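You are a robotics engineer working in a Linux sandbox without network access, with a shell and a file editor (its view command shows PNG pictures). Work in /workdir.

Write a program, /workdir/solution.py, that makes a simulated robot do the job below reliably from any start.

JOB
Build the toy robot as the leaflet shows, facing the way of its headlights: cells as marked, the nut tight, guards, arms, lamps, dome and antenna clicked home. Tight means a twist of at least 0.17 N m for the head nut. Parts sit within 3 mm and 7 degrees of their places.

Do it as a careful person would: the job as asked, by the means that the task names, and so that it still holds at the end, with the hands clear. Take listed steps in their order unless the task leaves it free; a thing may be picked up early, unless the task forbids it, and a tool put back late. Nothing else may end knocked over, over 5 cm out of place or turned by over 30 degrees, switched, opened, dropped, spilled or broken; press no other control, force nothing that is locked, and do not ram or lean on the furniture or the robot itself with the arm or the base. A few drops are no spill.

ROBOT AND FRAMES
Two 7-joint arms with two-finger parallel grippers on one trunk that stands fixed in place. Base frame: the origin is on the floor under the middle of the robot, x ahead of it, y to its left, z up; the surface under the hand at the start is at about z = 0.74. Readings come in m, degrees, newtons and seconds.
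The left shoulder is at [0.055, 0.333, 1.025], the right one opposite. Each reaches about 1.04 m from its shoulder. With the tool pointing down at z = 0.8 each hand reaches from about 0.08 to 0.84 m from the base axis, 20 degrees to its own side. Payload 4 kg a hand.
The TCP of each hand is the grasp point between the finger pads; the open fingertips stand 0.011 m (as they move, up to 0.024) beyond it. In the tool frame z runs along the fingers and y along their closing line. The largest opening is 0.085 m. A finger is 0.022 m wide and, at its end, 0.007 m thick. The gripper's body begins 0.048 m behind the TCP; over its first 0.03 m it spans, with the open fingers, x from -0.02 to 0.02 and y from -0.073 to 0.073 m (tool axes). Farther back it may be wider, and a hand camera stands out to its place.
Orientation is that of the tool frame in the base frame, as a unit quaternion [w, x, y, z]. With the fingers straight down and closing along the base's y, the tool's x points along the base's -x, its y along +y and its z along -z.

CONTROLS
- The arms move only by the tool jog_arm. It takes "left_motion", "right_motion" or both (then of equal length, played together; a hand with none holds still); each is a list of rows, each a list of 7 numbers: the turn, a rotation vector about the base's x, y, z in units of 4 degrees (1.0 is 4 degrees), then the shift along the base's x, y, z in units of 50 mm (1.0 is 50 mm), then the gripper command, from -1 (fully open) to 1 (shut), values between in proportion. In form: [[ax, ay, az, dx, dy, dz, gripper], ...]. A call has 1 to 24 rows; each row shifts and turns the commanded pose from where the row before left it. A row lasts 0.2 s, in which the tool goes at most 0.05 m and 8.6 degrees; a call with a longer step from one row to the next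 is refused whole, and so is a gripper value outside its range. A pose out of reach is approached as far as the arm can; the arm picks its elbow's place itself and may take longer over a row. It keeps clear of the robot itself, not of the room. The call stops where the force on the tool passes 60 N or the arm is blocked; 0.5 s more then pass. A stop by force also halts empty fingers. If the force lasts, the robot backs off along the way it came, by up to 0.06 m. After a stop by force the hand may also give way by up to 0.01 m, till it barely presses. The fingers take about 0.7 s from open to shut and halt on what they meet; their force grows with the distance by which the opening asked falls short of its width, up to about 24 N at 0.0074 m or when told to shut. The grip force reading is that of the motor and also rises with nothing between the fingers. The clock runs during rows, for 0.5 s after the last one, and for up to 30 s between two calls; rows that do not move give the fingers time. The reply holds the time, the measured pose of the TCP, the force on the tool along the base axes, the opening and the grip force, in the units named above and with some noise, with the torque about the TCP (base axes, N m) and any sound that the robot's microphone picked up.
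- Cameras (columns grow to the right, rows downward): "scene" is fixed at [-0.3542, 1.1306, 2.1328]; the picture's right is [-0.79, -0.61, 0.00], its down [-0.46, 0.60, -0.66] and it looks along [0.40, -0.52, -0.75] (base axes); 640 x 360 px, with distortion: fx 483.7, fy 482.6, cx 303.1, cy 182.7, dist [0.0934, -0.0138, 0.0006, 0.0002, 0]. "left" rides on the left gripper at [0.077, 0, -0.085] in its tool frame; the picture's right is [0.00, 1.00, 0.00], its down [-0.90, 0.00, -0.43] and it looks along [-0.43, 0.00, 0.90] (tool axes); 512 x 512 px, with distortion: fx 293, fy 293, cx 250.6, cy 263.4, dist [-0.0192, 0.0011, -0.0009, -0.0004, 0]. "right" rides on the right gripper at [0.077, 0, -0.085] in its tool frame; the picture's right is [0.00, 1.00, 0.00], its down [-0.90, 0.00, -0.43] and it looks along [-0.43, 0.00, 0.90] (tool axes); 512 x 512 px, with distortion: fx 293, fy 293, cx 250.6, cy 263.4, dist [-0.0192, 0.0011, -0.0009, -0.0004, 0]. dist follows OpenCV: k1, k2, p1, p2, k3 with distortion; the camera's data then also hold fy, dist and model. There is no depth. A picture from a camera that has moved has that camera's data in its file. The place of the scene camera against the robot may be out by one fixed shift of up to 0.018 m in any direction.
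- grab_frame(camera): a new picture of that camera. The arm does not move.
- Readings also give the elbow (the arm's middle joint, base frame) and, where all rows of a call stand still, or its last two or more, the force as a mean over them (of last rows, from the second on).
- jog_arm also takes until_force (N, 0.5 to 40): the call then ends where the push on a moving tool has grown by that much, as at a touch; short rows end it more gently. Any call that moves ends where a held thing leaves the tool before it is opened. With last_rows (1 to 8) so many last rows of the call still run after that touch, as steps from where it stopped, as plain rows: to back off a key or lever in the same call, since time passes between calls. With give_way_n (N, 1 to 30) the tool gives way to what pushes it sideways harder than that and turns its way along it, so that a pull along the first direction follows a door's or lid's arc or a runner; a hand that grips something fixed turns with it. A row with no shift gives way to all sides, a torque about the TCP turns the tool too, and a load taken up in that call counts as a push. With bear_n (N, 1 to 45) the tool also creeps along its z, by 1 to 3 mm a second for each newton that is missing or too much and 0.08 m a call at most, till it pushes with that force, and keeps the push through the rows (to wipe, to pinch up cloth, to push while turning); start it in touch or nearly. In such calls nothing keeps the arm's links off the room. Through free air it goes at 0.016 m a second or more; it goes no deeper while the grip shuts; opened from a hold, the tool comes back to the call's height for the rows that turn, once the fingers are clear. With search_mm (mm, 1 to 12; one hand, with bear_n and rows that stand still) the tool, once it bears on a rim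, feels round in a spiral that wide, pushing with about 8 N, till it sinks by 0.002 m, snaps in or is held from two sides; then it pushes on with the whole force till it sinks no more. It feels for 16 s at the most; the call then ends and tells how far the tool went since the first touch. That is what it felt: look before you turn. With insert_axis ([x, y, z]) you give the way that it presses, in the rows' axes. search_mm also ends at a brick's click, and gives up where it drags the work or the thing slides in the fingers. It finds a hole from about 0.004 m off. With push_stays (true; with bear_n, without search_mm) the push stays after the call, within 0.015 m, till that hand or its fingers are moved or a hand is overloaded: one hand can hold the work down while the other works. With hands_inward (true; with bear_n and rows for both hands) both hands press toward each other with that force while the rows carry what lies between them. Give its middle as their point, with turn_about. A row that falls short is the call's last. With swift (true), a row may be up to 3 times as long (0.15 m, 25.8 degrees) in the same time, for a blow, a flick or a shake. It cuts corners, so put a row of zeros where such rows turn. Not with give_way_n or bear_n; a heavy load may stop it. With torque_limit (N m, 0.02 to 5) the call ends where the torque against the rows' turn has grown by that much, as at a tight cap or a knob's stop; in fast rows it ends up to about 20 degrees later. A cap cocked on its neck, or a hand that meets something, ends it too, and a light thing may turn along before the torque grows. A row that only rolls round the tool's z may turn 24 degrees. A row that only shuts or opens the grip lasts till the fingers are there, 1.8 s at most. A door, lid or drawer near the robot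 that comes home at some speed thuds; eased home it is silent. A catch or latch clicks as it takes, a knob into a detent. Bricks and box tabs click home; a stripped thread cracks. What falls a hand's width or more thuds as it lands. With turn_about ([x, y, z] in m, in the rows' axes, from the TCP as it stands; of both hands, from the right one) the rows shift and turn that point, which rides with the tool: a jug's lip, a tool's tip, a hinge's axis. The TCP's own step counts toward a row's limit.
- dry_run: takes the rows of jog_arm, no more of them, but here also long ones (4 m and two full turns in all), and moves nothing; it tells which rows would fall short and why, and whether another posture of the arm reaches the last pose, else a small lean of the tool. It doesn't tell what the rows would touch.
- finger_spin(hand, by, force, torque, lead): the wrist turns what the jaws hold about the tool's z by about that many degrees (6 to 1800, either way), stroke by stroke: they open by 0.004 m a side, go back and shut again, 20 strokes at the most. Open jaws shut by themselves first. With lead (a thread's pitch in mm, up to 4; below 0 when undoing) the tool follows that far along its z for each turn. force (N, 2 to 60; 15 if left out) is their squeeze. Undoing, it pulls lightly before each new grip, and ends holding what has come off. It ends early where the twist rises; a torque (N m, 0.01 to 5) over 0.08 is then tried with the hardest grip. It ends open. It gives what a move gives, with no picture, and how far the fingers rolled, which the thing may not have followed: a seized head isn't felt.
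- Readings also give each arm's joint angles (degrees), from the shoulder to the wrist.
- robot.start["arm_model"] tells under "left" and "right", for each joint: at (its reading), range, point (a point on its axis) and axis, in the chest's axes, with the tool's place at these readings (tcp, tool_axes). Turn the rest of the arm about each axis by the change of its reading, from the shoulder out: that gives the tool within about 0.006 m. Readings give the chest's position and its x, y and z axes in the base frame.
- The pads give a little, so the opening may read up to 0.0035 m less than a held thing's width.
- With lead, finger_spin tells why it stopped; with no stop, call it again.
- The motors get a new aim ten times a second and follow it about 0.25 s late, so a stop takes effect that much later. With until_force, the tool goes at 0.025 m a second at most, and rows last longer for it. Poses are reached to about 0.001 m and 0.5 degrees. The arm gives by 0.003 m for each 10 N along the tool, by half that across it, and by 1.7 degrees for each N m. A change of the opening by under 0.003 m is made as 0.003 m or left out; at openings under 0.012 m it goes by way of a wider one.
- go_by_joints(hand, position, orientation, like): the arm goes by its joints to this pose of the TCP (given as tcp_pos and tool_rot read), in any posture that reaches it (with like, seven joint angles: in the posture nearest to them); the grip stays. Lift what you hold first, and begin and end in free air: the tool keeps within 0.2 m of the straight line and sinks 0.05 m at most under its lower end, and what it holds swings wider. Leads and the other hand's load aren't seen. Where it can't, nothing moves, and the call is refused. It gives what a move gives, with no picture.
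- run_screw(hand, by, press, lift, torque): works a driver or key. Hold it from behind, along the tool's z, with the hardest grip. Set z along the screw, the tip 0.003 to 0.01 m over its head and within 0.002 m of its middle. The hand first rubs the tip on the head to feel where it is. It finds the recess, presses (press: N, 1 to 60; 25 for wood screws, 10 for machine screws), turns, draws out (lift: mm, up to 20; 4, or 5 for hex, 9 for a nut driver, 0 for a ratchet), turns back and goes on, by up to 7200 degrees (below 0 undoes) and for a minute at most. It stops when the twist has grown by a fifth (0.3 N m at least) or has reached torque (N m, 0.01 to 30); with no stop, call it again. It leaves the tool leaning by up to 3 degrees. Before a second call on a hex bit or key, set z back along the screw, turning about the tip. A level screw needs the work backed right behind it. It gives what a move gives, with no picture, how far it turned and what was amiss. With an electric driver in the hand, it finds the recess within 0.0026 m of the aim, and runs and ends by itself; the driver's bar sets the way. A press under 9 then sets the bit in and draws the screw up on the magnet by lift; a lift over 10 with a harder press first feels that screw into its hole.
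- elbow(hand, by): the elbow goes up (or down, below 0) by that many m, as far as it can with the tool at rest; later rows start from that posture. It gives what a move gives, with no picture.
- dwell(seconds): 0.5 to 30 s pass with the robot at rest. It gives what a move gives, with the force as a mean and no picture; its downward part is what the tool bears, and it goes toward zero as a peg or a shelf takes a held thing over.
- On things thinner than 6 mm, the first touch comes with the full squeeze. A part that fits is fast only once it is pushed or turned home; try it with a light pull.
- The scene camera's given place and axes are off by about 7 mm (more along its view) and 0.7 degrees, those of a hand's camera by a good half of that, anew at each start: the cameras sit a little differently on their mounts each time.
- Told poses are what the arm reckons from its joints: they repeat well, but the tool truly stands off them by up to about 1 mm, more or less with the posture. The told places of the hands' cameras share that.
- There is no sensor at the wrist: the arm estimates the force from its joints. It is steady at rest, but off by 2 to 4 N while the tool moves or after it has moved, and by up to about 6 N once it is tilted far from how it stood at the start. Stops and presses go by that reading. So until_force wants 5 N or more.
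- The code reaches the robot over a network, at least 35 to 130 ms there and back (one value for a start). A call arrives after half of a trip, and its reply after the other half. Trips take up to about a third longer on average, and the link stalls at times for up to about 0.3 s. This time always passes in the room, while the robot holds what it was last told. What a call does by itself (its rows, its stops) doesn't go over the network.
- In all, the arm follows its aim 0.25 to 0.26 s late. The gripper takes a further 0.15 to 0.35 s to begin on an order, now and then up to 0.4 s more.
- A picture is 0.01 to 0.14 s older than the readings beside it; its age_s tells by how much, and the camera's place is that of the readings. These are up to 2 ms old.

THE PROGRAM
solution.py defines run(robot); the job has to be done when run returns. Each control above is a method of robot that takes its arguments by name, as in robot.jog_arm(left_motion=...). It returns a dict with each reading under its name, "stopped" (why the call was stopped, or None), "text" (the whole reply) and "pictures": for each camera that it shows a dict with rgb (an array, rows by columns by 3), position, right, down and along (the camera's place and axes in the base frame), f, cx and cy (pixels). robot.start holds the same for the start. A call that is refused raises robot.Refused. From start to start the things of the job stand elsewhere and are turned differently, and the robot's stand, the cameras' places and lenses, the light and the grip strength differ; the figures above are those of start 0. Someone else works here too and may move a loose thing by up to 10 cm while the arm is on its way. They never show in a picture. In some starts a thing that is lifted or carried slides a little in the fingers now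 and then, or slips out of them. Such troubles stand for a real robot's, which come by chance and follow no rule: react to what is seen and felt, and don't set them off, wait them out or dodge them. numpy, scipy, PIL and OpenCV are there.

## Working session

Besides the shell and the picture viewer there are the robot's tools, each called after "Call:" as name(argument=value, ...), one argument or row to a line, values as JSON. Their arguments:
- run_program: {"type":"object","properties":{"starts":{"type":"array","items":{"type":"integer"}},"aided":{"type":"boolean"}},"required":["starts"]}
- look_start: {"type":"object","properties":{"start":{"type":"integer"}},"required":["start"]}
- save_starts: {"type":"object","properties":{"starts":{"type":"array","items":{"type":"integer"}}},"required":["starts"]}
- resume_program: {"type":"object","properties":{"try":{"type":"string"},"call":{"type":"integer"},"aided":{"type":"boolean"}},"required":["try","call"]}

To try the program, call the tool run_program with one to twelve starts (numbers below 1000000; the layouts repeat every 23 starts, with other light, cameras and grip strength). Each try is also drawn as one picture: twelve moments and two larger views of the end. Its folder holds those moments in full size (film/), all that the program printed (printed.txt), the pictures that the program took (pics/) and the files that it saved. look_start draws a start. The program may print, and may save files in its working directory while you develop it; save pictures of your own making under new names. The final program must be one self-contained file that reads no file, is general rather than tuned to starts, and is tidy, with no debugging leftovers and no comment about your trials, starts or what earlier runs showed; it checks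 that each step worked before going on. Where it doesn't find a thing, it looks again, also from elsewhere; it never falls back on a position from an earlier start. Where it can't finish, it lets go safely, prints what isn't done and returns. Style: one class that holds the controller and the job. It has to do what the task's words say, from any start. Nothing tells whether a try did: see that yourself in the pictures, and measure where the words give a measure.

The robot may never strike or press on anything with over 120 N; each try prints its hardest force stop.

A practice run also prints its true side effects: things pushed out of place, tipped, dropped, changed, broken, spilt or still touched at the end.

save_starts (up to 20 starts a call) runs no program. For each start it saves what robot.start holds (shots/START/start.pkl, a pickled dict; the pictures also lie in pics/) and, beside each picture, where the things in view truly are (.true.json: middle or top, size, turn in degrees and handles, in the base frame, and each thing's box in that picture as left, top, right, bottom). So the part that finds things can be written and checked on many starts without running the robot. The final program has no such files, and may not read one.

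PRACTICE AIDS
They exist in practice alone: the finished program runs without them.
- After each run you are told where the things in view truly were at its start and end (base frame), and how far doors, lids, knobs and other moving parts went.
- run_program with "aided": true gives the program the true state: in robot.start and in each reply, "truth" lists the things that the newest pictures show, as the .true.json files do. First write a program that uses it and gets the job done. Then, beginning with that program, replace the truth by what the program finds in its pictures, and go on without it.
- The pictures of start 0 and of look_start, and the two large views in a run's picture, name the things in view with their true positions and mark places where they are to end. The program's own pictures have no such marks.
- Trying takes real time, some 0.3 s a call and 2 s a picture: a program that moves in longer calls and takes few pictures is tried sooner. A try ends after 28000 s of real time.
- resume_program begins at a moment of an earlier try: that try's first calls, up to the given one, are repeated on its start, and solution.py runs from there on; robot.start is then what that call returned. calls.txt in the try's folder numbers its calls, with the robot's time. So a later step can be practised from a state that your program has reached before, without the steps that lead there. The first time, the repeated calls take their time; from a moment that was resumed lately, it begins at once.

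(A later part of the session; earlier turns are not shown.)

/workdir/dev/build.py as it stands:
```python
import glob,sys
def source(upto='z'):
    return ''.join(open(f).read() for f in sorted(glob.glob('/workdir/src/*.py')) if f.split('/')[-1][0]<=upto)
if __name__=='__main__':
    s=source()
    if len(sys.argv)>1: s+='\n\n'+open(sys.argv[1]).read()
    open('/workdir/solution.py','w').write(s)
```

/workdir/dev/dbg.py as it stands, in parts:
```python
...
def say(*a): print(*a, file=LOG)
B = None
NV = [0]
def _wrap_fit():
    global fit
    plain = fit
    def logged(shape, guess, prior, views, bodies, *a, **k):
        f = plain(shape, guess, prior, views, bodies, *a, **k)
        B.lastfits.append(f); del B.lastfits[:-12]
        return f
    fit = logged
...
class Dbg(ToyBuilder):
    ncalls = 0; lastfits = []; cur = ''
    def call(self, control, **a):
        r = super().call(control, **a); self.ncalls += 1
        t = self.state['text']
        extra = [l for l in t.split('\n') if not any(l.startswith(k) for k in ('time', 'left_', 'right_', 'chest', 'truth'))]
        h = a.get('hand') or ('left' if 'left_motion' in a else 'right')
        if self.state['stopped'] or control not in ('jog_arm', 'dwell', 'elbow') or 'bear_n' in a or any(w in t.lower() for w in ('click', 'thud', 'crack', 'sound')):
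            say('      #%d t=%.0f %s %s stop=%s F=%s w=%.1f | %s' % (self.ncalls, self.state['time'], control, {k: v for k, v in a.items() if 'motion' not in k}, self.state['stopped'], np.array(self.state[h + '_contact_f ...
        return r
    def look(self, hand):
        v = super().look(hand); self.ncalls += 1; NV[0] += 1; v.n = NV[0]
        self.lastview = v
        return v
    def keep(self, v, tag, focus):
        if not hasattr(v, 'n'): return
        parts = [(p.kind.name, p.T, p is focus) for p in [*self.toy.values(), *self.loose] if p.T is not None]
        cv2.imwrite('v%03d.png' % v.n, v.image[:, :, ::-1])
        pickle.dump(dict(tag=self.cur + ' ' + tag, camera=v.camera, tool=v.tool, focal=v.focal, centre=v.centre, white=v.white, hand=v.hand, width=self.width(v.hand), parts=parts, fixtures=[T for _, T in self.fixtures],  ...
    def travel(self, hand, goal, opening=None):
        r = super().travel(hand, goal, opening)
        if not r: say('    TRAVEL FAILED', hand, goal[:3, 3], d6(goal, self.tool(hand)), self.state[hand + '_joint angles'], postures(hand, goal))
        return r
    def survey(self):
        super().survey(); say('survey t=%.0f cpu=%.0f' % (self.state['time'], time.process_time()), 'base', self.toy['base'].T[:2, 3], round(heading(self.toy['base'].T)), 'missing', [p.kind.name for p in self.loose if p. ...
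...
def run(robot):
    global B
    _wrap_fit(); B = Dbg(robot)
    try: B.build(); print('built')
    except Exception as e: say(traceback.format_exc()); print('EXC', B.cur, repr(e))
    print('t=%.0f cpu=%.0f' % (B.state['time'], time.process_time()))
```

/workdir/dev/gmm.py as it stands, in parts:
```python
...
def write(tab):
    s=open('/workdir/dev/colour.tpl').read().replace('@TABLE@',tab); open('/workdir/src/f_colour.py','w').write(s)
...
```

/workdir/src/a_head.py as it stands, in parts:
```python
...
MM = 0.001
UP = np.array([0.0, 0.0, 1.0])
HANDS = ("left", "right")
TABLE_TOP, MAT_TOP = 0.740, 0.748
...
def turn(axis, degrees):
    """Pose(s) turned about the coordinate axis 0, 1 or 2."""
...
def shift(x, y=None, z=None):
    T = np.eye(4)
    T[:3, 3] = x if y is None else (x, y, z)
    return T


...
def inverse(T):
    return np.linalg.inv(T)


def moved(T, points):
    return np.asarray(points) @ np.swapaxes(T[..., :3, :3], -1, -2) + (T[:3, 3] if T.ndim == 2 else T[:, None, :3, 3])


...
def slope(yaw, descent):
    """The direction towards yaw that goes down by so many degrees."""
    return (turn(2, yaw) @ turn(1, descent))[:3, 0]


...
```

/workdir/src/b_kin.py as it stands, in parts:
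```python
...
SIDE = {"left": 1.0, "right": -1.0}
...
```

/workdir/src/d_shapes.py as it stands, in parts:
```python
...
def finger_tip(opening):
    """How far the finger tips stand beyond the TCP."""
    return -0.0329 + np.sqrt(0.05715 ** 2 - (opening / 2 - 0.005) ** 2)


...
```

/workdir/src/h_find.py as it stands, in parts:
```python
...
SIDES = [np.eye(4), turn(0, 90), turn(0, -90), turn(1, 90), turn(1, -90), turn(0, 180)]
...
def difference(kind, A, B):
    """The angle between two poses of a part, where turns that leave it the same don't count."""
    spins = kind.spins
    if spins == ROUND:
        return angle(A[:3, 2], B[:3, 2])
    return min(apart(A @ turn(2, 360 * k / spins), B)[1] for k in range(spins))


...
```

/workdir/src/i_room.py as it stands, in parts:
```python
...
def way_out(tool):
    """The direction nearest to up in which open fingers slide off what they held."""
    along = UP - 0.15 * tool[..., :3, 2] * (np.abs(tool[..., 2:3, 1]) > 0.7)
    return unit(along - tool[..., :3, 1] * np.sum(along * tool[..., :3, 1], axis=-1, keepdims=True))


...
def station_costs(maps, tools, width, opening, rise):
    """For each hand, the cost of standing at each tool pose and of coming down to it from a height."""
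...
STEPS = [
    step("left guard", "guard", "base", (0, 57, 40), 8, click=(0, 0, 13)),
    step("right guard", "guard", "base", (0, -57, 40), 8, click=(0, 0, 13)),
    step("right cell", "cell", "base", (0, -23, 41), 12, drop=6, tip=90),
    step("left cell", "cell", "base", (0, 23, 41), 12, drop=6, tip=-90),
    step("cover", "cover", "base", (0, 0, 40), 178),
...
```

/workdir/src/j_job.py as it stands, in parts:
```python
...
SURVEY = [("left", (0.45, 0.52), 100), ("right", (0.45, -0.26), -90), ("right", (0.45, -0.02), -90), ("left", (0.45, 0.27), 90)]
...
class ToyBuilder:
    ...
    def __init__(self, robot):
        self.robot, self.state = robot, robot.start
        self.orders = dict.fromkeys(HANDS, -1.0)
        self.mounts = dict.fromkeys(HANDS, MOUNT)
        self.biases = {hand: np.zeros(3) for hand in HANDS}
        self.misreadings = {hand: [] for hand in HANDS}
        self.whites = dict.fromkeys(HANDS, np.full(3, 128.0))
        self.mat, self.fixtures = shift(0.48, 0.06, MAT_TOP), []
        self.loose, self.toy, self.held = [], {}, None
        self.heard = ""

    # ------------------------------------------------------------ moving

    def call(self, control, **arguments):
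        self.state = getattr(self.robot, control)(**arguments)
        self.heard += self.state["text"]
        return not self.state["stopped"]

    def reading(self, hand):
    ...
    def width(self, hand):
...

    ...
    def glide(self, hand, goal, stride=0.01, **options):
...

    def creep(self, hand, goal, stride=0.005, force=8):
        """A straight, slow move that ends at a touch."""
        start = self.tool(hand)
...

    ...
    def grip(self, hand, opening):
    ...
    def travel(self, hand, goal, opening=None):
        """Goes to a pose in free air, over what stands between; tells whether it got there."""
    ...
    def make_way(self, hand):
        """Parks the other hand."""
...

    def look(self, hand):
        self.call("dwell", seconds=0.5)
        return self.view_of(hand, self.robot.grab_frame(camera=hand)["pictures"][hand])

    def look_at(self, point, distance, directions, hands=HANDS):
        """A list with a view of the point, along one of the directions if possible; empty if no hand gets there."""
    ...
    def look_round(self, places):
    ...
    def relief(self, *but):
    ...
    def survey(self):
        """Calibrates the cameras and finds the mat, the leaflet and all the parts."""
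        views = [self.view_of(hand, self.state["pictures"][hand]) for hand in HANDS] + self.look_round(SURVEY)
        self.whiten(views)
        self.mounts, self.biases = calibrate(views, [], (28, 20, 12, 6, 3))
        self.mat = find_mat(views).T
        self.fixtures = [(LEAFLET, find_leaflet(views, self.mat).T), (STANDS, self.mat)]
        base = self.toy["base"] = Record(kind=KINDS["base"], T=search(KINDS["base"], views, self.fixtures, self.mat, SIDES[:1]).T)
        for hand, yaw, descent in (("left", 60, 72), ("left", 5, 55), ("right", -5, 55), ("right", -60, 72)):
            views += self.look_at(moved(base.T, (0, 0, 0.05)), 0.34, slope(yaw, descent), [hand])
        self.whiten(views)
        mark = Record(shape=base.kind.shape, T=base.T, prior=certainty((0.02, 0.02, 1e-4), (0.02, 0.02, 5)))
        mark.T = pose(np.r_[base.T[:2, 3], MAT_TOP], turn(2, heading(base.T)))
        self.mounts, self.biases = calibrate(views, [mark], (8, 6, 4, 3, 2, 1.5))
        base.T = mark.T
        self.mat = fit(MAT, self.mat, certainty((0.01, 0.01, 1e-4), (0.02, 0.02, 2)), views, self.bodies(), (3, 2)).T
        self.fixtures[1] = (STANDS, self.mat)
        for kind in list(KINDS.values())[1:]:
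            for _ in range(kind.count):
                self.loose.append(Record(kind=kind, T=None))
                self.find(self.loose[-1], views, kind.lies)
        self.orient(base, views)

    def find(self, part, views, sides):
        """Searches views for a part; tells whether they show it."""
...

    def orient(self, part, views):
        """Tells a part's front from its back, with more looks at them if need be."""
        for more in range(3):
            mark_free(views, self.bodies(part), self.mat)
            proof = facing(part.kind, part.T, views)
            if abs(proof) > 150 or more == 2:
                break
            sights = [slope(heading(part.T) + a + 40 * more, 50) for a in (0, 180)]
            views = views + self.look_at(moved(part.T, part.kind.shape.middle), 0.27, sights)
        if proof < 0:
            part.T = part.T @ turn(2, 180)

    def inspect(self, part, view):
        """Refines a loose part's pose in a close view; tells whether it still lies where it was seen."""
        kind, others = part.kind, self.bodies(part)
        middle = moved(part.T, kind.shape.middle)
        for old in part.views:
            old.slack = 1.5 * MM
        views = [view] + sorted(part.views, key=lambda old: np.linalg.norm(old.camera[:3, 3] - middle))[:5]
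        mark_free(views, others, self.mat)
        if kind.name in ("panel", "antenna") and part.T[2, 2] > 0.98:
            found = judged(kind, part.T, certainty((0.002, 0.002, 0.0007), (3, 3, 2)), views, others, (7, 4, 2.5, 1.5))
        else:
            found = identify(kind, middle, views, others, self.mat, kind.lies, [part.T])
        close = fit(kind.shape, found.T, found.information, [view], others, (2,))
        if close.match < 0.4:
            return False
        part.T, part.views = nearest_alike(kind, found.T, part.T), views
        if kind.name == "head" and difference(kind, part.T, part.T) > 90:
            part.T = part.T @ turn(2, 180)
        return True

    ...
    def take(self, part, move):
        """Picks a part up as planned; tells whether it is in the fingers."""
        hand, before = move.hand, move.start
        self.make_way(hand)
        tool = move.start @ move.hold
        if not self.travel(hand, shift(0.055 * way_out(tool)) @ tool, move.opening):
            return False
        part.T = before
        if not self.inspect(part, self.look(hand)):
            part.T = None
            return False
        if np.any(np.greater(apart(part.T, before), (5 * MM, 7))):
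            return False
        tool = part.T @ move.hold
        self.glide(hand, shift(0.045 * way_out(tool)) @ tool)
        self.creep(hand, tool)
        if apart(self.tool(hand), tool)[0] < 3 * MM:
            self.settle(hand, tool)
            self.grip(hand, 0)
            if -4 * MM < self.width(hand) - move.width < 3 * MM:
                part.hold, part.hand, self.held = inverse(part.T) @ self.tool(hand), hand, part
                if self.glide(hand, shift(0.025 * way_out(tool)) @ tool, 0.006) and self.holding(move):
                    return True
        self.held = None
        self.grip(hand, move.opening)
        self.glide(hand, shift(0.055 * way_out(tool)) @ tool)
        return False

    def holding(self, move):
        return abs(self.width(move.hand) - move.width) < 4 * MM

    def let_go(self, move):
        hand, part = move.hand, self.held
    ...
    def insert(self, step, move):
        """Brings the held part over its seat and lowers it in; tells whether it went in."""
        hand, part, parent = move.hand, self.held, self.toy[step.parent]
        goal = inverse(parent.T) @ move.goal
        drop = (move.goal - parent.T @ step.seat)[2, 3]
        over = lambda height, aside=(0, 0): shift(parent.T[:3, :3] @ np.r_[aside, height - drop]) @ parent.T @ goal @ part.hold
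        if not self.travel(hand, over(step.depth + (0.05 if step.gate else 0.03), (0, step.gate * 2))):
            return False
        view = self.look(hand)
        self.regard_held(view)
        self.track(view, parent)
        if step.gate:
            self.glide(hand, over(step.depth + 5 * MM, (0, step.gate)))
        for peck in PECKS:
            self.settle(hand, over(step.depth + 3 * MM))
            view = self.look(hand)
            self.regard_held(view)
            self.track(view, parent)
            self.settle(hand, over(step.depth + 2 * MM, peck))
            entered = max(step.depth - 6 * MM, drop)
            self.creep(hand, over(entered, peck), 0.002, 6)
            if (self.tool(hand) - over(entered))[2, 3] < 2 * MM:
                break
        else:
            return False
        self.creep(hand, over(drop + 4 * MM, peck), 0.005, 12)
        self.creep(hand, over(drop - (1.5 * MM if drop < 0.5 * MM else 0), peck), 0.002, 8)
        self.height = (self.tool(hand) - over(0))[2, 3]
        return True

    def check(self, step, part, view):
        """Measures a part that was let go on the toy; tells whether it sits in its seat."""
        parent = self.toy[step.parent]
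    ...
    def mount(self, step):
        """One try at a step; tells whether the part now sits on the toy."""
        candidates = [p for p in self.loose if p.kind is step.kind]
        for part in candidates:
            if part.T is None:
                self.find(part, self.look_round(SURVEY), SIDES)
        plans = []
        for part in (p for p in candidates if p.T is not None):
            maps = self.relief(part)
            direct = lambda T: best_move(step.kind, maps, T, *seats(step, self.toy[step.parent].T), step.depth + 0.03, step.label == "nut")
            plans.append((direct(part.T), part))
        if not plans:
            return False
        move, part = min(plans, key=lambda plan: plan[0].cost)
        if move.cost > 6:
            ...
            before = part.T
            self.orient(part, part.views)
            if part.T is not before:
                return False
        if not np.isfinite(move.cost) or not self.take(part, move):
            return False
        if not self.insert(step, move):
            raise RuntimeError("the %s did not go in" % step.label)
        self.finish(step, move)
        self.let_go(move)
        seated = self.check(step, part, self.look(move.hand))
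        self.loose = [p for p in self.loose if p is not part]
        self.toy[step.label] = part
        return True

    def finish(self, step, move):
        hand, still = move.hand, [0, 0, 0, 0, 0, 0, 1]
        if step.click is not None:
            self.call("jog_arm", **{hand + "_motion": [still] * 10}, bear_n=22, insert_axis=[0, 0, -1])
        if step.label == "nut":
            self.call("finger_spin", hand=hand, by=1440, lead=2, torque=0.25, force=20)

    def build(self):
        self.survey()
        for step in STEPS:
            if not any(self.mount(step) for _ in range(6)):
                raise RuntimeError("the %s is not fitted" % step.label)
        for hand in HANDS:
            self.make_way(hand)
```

```bash
cd /workdir && python - <<'E'
s=open('src/j_job.py').read()
def rep(a,b,n=1):
    global s
    assert s.count(a)>=1,a
    s=s.replace(a,b)
rep('''        self.state = getattr(self.robot, control)(**arguments)
        self.heard += self.state["text"]
        return not self.state["stopped"]
''','''        """Works a control; tells whether it ran to its end, and breaks off the try if the held part is gone."""
        self.state = getattr(self.robot, control)(**arguments)
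        self.clicked |= any(sound in self.state["text"].partition("heard:")[2] for sound in ("snap", "click"))
        if self.held and self.width(self.held.hand) < 0.5 * self.held.width:
            part, self.held = self.held, None
            part.T, part.last = None, self.tool(part.hand)[:3, 3]
            raise InterruptedError("the %s slipped out of the fingers" % part.kind.name)
        if self.held and self.state["stopped"] and control != "dwell":
            stopped = self.state["stopped"]
            self.call("dwell", seconds=0.5)
            return not stopped
        return not self.state["stopped"]
''')
rep('''        self.heard = ""
''','''        self.clicked = False
''')
rep('''        if kind.name == "head" and difference(kind, part.T, part.T) > 90:
            part.T = part.T @ turn(2, 180)
''','')
rep('''            part.T = None
            return False
        if np.any''','''            part.T, part.last = None, part.T[:3, 3]
            return False
        if np.any''')
rep('''part.hold, part.hand, self.held = inverse(part.T) @ self.tool(hand), hand, part
                if self.glide(hand, shift(0.025 * way_out(tool)) @ tool, 0.006) and self.holding(move):
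''','''part.hold, part.hand, part.width = inverse(part.T) @ self.tool(hand), hand, self.width(hand)
                self.held = part
                if self.glide(hand, shift(0.025 * way_out(tool)) @ tool, 0.006):
''')
rep('''    def holding(self, move):
        return abs(self.width(move.hand) - move.width) < 4 * MM

''','')
rep('''            if (self.tool(hand) - over(entered))[2, 3] < 2 * MM:
''','''            self.height = (self.tool(hand) - over(0))[2, 3]
            if step.label == "nut":
                return True
            if (self.tool(hand) - over(entered))[2, 3] < 2 * MM:
''')
rep('''            if part.T is None:
                self.find(part, self.look_round(SURVEY), SIDES)
''','''            if part.T is None:
                self.recover(part)
''')
rep('''                self.loose.append(Record(kind=kind, T=None))''','''                self.loose.append(Record(kind=kind, T=None, last=None))''')
rep('''    def orient(self''','''    def recover(self, part):
        """Looks for a lost part, first round the place where it was last."""
        views = []
        if part.last is not None:
            for yaw in (-70, 70):
                views += self.look_at(np.r_[part.last[:2], MAT_TOP], 0.33, slope(yaw, 70))
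            if views and self.find(part, views, SIDES):
                return True
        return self.find(part, views + self.look_round(SURVEY), SIDES)

    def orient(self''')
a=s.index('        self.finish(step, move)'); 
s=s[:a]+'''        if step.click is not None:
            self.push(move.hand)
        if step.label == "nut":
            self.tighten(move)
        self.let_go(move)
        self.loose = [p for p in self.loose if p is not part]
        self.toy[step.label] = part
        seated = self.check(step, part, self.look(move.hand))
        if step.click is not None and not self.clicked:
            self.press(moved(part.T, step.click))
            seated = self.check(step, part, self.look(move.hand))
        return True

    def push(self, hand, force=22):
        """Bears down on what is under the hand."""
        self.call("jog_arm", **{hand + "_motion": [[0, 0, 0, 0, 0, 0, self.orders[hand]]] * 10}, bear_n=force, insert_axis=[0, 0, -1])

    def press(self, point):
        """Presses on a point of the toy with the shut fingers."""
        yaws, leans = np.reshape(np.meshgrid(np.arange(0, 360, 15), (0, -10, 10, -20, 20)), (2, -1))
        tools = shift(point) @ turn(2, yaws) @ turn(1, 180.0 - leans) @ shift(0, 0, -finger_tip(0))
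        costs = station_costs(self.relief(), shift(8 * MM * UP) @ tools, 0.0, 0.0, 0.03) + np.abs(leans) / 10
        k, best = np.unravel_index(np.argmin(costs), costs.shape)
        hand, tool = HANDS[k], tools[best]
        self.make_way(hand)
        if np.isfinite(costs.min()) and self.travel(hand, shift(0.03 * UP) @ tool, 0.0):
            self.creep(hand, shift(-2 * MM * UP) @ tool)
            self.push(hand, 30)
            self.glide(hand, shift(0.03 * UP) @ tool)
            self.grip(hand, 0.05)

    def tighten(self, move):
        hand, part = move.hand, self.held
        spare = min(160 - SIDE[hand] * self.state[hand + "_joint angles"][6], 192)
        rows = [[0, 0, -2, 0, 0, 0, 1]] * max(int(spare / 8), 1)
        self.call("jog_arm", **{hand + "_motion": rows}, bear_n=5, insert_axis=[0, 0, -1], torque_limit=0.15)
        self.held = None
        for _ in range(4):
            self.call("finger_spin", hand=hand, by=720, lead=2, torque=0.25, force=20)
            if "twist" in str(self.state["stopped"]) or "torque" in str(self.state["stopped"]):
                break
        self.held, part.width = part, 0

    def attempt(self, step):
        self.clicked = False
        try:
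            return self.mount(step)
        except InterruptedError:
            return False

    def build(self):
        self.survey()
        for step in STEPS:
            if not any(self.attempt(step) for _ in range(6)):
                raise RuntimeError("the %s is not fitted" % step.label)
        for hand in HANDS:
            self.make_way(hand)
'''
open('src/j_job.py','w').write(s)
s=open('dev/dbg.py').read()
a=s.index('    def call('); b=s.index('    def look(')
s=s[:a]+'''    def call(self, control, **a):
        me = self
        class Spy:
            def __getattr__(_, name):
                def f(**k):
                    r = getattr(ROBOT[0], name)(**k); me.ncalls += 1; t = r['text']
                    extra = [l for l in t.split('\\n') if not any(l.startswith(k) for k in ('time', 'left_', 'right_', 'chest', 'truth', 'left joints', 'right joints', 'stopped in'))]
                    h = k.get('hand') or ('left' if 'left_motion' in k else 'right')
                    if name == 'dwell' and me.held: h = me.held.hand
                    if r['stopped'] or name not in ('jog_arm', 'dwell', 'elbow') or 'bear_n' in k or 'heard' in t:
                        st = (r['stopped'] or '').replace('the force on the tool changed by as much as was asked; the commanded pose now lies on the row\\'s line, as far along as the tool got', 'touch').replace('stopped in ', '')
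                        say('      #%d t=%.0f %s %s %s F=%s Tq=%s z=%.1f w=%.1f | %s' % (me.ncalls, r['time'], name, {q: v for q, v in k.items() if 'motion' not in q and q != 'insert_axis'}, st, np.array(r[h + '_contact_force']), np.array(r[h + '_ft_torque']), r[h + '_tcp_pos'][2] * 1000, r[h + '_grip_width'] * 1000, ' '.join(extra)[:400]))
                    return r
                return f
        self.robot = Spy()
        try: return super().call(control, **a)
        except InterruptedError as e: say('    !!', e); raise
        finally: self.robot = ROBOT[0]
    def recover(self, part):
        r = super().recover(part); say('    RECOVER', part.kind.name, r, part.last, part.T[:3, 3] if r else ''); return r
'''+s[b:]
s=s.replace("B = None\n","B = None\nROBOT = [None]\n").replace("    _wrap_fit(); B","    ROBOT[0] = robot; _wrap_fit(); B")
open('dev/dbg.py','w').write(s)
E
cd dev; python build.py dbg.py
```

```text
(no output)
```

Call:
run_program(
  starts=[32,35,48,53,57,51],
)

```text
start 32: the program ran to its end; ended at 1328 s after 707 calls; force stops 0; side effects: none; picture: runs/010_start32/film.png
truly, at the start (base frame, m): robot drive base middle [0.519, 0.162, 0.857], turned 71.0 degrees; round cell middle [0.305, 0.588, 0.758], turned 96.0 degrees; round cell middle [0.39, 0.198, 0.761], turned 28.0 degrees; battery cover middle [0.438, 0.509, 0.765], turned -96.0 degrees; waist ring middle [0.278, 0.439, 0.755], turned 137.0 degrees; robot torso middle [0.509, 0.375, 0.782], turned 33.0 degrees; chest panel middle [0.323, 0.3, 0.775], turned -90.0 degrees; robot backpack middle [0.37, -0.009, 0.773], turned -12.0 degrees; neck ring middle [0.278, 0.51, 0.751], turned 55.0 degrees; robot head middle [0.517, 0.568, 0.77],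 turned 93.0 degrees; robot claw middle [0.341, 0.052, 0.754], turned 28.0 degrees; robot claw middle [0.272, 0.163, 0.751], turned 55.0 degrees; track guard middle [0.356, -0.144, 0.754], turned -175.0 degrees; track guard middle [0.502, -0.038, 0.754], turned -81.0 degrees; head nut middle [0.356, 0.437, 0.757], turned -108.0 degrees; robot arm middle [0.557, -0.203, 0.759], turned -177.0 degrees
truly, at the end (base frame, m): robot drive base middle [0.52, 0.162, 0.857], turned 71.0 degrees; battery cover middle [0.52, 0.162, 0.805], turned 72.0 degrees; robot torso middle [0.52, 0.162, 0.874], turned 72.0 degrees; robot backpack middle [0.484, 0.174, 0.877], turned 72.0 degrees; neck ring middle [0.52, 0.162, 0.914], turned 152.0 degrees; robot head middle [0.52, 0.162, 0.942], turned 71.0 degrees; robot claw middle [0.748, 0.124, 0.746], turned -108.0 degrees; robot claw middle [0.579, 0.088, 0.898], turned 72.0 degrees; track guard middle [0.538, 0.216, 0.795], turned 71.0 degrees; head nut middle [0.52, 0.162, 0.967], turned -162.0 degrees; red ear lamp middle [0.508, 0.127, 0.954], turned -137.0 degrees; robot arm middle [0.533, 0.103, 0.897], turned 72.0 degrees; green ear lamp middle [0.532, 0.196, 0.954], turned 98.0 degrees; head dome middle [0.52, 0.162, 0.975], turned -177.0 degrees; robot antenna middle [0.479, 0.176, 0.936], turned 130.0 degrees
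built
t=1328 cpu=65

start 35: the program ran to its end; ended at 246 s after 134 calls; force stops 0; side effects: toy cell0 is still touched; picture: runs/010_start35/film.png
truly, at the start (base frame, m): robot drive base middle [0.416, 0.02, 0.857], turned -89.0 degrees; round cell middle [0.276, 0.416, 0.761], turned -17.0 degrees; round cell middle [0.235, 0.313, 0.761], turned 168.0 degrees; battery cover middle [0.358, 0.369, 0.765], turned -89.0 degrees; waist ring middle [0.298, 0.1, 0.757], turned 140.0 degrees; robot torso middle [0.45, 0.21, 0.782], turned -89.0 degrees; chest panel middle [0.27, 0.178, 0.775], turned -89.0 degrees; robot backpack middle [0.253, -0.373, 0.773], turned -119.0 degrees; neck ring middle [0.323, 0.199, 0.754], turned -66.0 degrees; robot head middle [0.47, 0.407, 0.77], turned -138.0 degrees; robot claw middle [0.452, -0.25, 0.754], turned 119.0 degrees; robot claw middle [0.528, -0.323, 0.751], turned -178.0 degrees; track guard middle [0.313, -0.121, 0.754], turned 42.0 degrees; track guard middle [0.525, 0.021, 0.752], turned -168.0 degrees; head nut middle [0.377, 0.154, 0.757], turned -62.0 degrees; robot arm middle [0.383, -0.267, 0.759], turned 163.0 degrees
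truly, at the end (base frame, m): robot drive base middle [0.416, 0.02, 0.857], turned -90.0 degrees; round cell middle [0.515, 0.006, 0.856], turned -3.0 degrees; round cell middle [0.415, 0.043, 0.789], turned -180.0 degrees; battery cover middle [0.358, 0.369, 0.765], turned -89.0 degrees; waist ring middle [0.298, 0.1, 0.757], turned 140.0 degrees; robot torso middle [0.45, 0.21, 0.782], turned -89.0 degrees; chest panel middle [0.27, 0.178, 0.775], turned -89.0 degrees; robot backpack middle [0.253, -0.373, 0.773], turned -119.0 degrees; neck ring middle [0.323, 0.199, 0.754], turned -66.0 degrees; robot head middle [0.47, 0.407, 0.77], turned -138.0 degrees; robot claw middle [0.452, -0.25, 0.754], turned 119.0 degrees; robot claw middle [0.528, -0.323, 0.751], turned -178.0 degrees; track guard middle [0.416, 0.077, 0.795], turned -90.0 degrees; track guard middle [0.417, -0.037, 0.795], turned -90.0 degrees; head nut middle [0.377, 0.154, 0.757], turned -62.0 degrees; robot arm middle [0.383, -0.267, 0.759], turned 163.0 degrees
EXC left cell RuntimeError('the left cell did not go in')
t=246 cpu=28

start 48: the program ran to its end; ended at 1159 s after 584 calls; force stops 0; side effects: none; picture: runs/010_start48/film.png
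truly, at the start (base frame, m): robot drive base middle [0.631, 0.188, 0.857], turned 90.0 degrees; round cell middle [0.381, 0.584, 0.753], turned -145.0 degrees; round cell middle [0.389, 0.408, 0.761], turned 148.0 degrees; battery cover middle [0.486, 0.534, 0.765], turned 4.0 degrees; waist ring middle [0.509, 0.261, 0.757], turned -166.0 degrees; robot torso middle [0.629, 0.314, 0.782], turned 14.0 degrees; chest panel middle [0.423, 0.3, 0.775], turned -90.0 degrees; robot backpack middle [0.58, -0.281, 0.773], turned -123.0 degrees; neck ring middle [0.381, 0.282, 0.752], turned 142.0 degrees; robot head middle [0.562, 0.443, 0.77], turned -23.0 degrees; robot claw middle [0.518, -0.177, 0.754], turned 70.0 degrees; robot claw middle [0.671, 0.002, 0.753], turned -104.0 degrees; track guard middle [0.42, 0.076, 0.754], turned -38.0 degrees; track guard middle [0.567, -0.01, 0.754], turned 154.0 degrees; head nut middle [0.665, 0.429, 0.757], turned -81.0 degrees; robot arm middle [0.598, -0.12, 0.759], turned -90.0 degrees
truly, at the end (base frame, m): robot drive base middle [0.633, 0.188, 0.857], turned 90.0 degrees; battery cover middle [0.633, 0.188, 0.805], turned 91.0 degrees; waist ring middle [0.633, 0.189, 0.831], turned 45.0 degrees; robot torso middle [0.633, 0.188, 0.874], turned 92.0 degrees; chest panel middle [0.658, 0.188, 0.879], turned 92.0 degrees; robot backpack middle [0.595, 0.186, 0.877], turned 92.0 degrees; robot head middle [0.633, 0.188, 0.942], turned 89.0 degrees; robot claw middle [0.709, 0.242, 0.897], turned 92.0 degrees; robot claw middle [0.712, 0.14, 0.9], turned 93.0 degrees; track guard middle [0.633, 0.245, 0.795], turned 90.0 degrees; track guard middle [0.632, 0.131, 0.796], turned -90.0 degrees; head nut middle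 [0.633, 0.188, 0.967], turned -95.0 degrees; robot arm middle [0.662, 0.241, 0.896], turned 92.0 degrees; red ear lamp middle [0.452, 0.306, 0.755], turned -92.0 degrees; robot arm middle [0.665, 0.138, 0.896], turned 93.0 degrees; green ear lamp middle [0.376, -0.212, 0.747], turned 118.0 degrees
EXC green lamp RuntimeError('the green lamp is not fitted')
t=1159 cpu=144

start 53: the program ran to its end; ended at 1543 s after 843 calls; force stops 0; side effects: toy whip is still touched; picture: runs/010_start53/film.png
truly, at the start (base frame, m): robot drive base middle [0.581, 0.024, 0.857], turned 76.0 degrees; round cell middle [0.487, 0.561, 0.753], turned 158.0 degrees; round cell middle [0.475, 0.211, 0.761], turned 75.0 degrees; battery cover middle [0.513, 0.39, 0.765], turned -90.0 degrees; waist ring middle [0.586, 0.342, 0.757], turned 3.0 degrees; robot torso middle [0.637, 0.237, 0.782], turned -153.0 degrees; chest panel middle [0.423, 0.2, 0.775], turned -90.0 degrees; robot backpack middle [0.656, -0.429, 0.758], turned 64.0 degrees; neck ring middle [0.446, 0.126, 0.754], turned -126.0 degrees; robot head middle [0.613, 0.454, 0.77], turned 127.0 degrees; robot claw middle [0.413, -0.058, 0.754], turned 155.0 degrees; robot claw middle [0.482, -0.278, 0.754], turned 68.0 degrees; track guard middle [0.686, -0.012, 0.746], turned 0.0 degrees; track guard middle [0.396, -0.349, 0.754], turned 179.0 degrees; head nut middle [0.44, 0.067, 0.757], turned -104.0 degrees; robot arm middle [0.407, -0.13, 0.759], turned -95.0 degrees
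truly, at the end (base frame, m): robot drive base middle [0.582, 0.024, 0.857], turned 76.0 degrees; battery cover middle [0.582, 0.025, 0.805], turned 76.0 degrees; robot torso middle [0.582, 0.024, 0.874], turned 78.0 degrees; chest panel middle [0.606, 0.019, 0.879], turned 78.0 degrees; robot backpack middle [0.545, 0.033, 0.877], turned -102.0 degrees; neck ring middle [0.582, 0.025, 0.914], turned 22.0 degrees; robot head middle [0.582, 0.025, 0.942], turned 75.0 degrees; robot claw middle [0.742, 0.205, 0.746], turned -59.0 degrees; track guard middle [0.568, -0.031, 0.795], turned -104.0 degrees; track guard middle [0.596, 0.079, 0.795], turned 76.0 degrees; head nut middle [0.582, 0.024, 0.967], turned -71.0 degrees; robot arm middle [0.635, 0.065, 0.808], turned 53.0 degrees; robot arm middle [0.652, -0.103, 0.757], turned -150.0 degrees; green ear lamp middle [0.591, 0.06, 0.954], turned 140.0 degrees; head dome middle [0.582, 0.025, 0.975], turned 1.0 degrees; robot antenna middle [0.539, 0.036, 0.948], turned 106.0 degrees
EXC antenna RuntimeError('the antenna did not go in')
t=1543 cpu=112

start 57: the program ran to its end; ended at 1239 s after 587 calls; force stops 0; side effects: none; picture: runs/010_start57/film.png
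truly, at the start (base frame, m): robot drive base middle [0.53, 0.134, 0.857], turned 94.0 degrees; round cell middle [0.362, 0.549, 0.761], turned -69.0 degrees; round cell middle [0.412, 0.183, 0.761], turned -44.0 degrees; battery cover middle [0.284, 0.415, 0.765], turned 91.0 degrees; waist ring middle [0.43, 0.593, 0.749], turned -90.0 degrees; robot torso middle [0.497, 0.387, 0.782], turned 98.0 degrees; chest panel middle [0.324, 0.294, 0.775], turned -90.0 degrees; robot backpack middle [0.529, -0.239, 0.773], turned -120.0 degrees; neck ring middle [0.404, 0.284, 0.754], turned -90.0 degrees; robot head middle [0.52, 0.581, 0.767], turned 3.0 degrees; robot claw middle [0.286, 0.106, 0.753], turned 119.0 degrees; robot claw middle [0.545, -0.095, 0.754], turned -161.0 degrees; track guard middle [0.286, -0.173, 0.753], turned 164.0 degrees; track guard middle [0.354, 0.003, 0.754], turned -178.0 degrees; head nut middle [0.586, 0.313, 0.752], turned -90.0 degrees; robot arm middle [0.423, -0.127, 0.759], turned 169.0 degrees
truly, at the end (base frame, m): robot drive base middle [0.53, 0.134, 0.857], turned 94.0 degrees; battery cover middle [0.529, 0.135, 0.805], turned 93.0 degrees; waist ring middle [0.53, 0.135, 0.831], turned -131.0 degrees; robot torso middle [0.529, 0.135, 0.874], turned 93.0 degrees; chest panel middle [0.554, 0.136, 0.879], turned 93.0 degrees; robot backpack middle [0.491, 0.133, 0.877], turned 93.0 degrees; robot head middle [0.529, 0.134, 0.942], turned 93.0 degrees; robot claw middle [0.285, 0.106, 0.753], turned 119.0 degrees; robot claw middle [0.606, 0.191, 0.896], turned 93.0 degrees; track guard middle [0.533, 0.077, 0.795], turned -87.0 degrees; track guard middle [0.526, 0.191, 0.795], turned -87.0 degrees; head nut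 middle [0.53, 0.134, 0.967], turned 125.0 degrees; robot arm middle [0.558, 0.188, 0.899], turned 93.0 degrees; red ear lamp middle [0.349, 0.374, 0.755], turned -74.0 degrees; robot arm middle [0.563, 0.084, 0.896], turned 93.0 degrees; head dome middle [0.48, -0.107, 0.765], turned -97.0 degrees
EXC right claw RuntimeError('the right claw is not fitted')
t=1239 cpu=175

start 51: the program ran to its end; ended at 675 s after 406 calls; force stops 0; side effects: none; picture: runs/010_start51/film.png
truly, at the start (base frame, m): robot drive base middle [0.418, 0.04, 0.857], turned -90.0 degrees; round cell middle [0.526, 0.36, 0.759], turned -179.0 degrees; round cell middle [0.45, 0.332, 0.761], turned -155.0 degrees; battery cover middle [0.359, 0.469, 0.765], turned -149.0 degrees; waist ring middle [0.242, 0.46, 0.757], turned -136.0 degrees; robot torso middle [0.424, 0.238, 0.782], turned 24.0 degrees; chest panel middle [0.273, 0.2, 0.775], turned -90.0 degrees; robot backpack middle [0.343, -0.239, 0.773], turned 160.0 degrees; neck ring middle [0.538, -0.015, 0.746], turned 35.0 degrees; robot head middle [0.463, 0.487, 0.767], turned -95.0 degrees; robot claw middle [0.233, -0.161, 0.752], turned 11.0 degrees; robot claw middle [0.24, -0.242, 0.754], turned 108.0 degrees; track guard middle [0.331, -0.083, 0.754], turned 122.0 degrees; track guard middle [0.377, -0.35, 0.754], turned -172.0 degrees; head nut middle [0.222, 0.311, 0.749], turned -82.0 degrees; robot arm middle [0.531, -0.154, 0.755], turned -3.0 degrees
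truly, at the end (base frame, m): robot drive base middle [0.418, 0.04, 0.857], turned -90.0 degrees; battery cover middle [0.418, 0.04, 0.813], turned -90.0 degrees; robot torso middle [0.418, 0.04, 0.883], turned -90.0 degrees; neck ring middle [0.418, 0.226, 0.764], turned 60.0 degrees; robot head middle [0.463, 0.487, 0.767], turned -95.0 degrees; robot claw middle [0.233, -0.161, 0.752], turned 12.0 degrees; robot claw middle [0.24, -0.242, 0.754], turned 108.0 degrees; track guard middle [0.419, -0.017, 0.795], turned -90.0 degrees; track guard middle [0.418, 0.097, 0.795], turned -90.0 degrees; head nut middle [0.222, 0.311, 0.749], turned -82.0 degrees; robot arm middle [0.493, -0.288, 0.759], turned -84.0 degrees; green ear lamp middle [0.269, 0.255, 0.755], turned 74.0 degrees; head dome middle [0.447, -0.211, 0.765], turned 124.0 degrees; robot antenna middle [0.308, -0.345, 0.794], turned -90.0 degrees; toy robot board middle [0.378, 0.04, 0.751], turned -90.0 degrees; toy robot leaflet middle [0.733, 0.195, 0.873], turned -84.0 degrees
EXC neck ring RuntimeError('the neck ring is not fitted')
t=675 cpu=49
```

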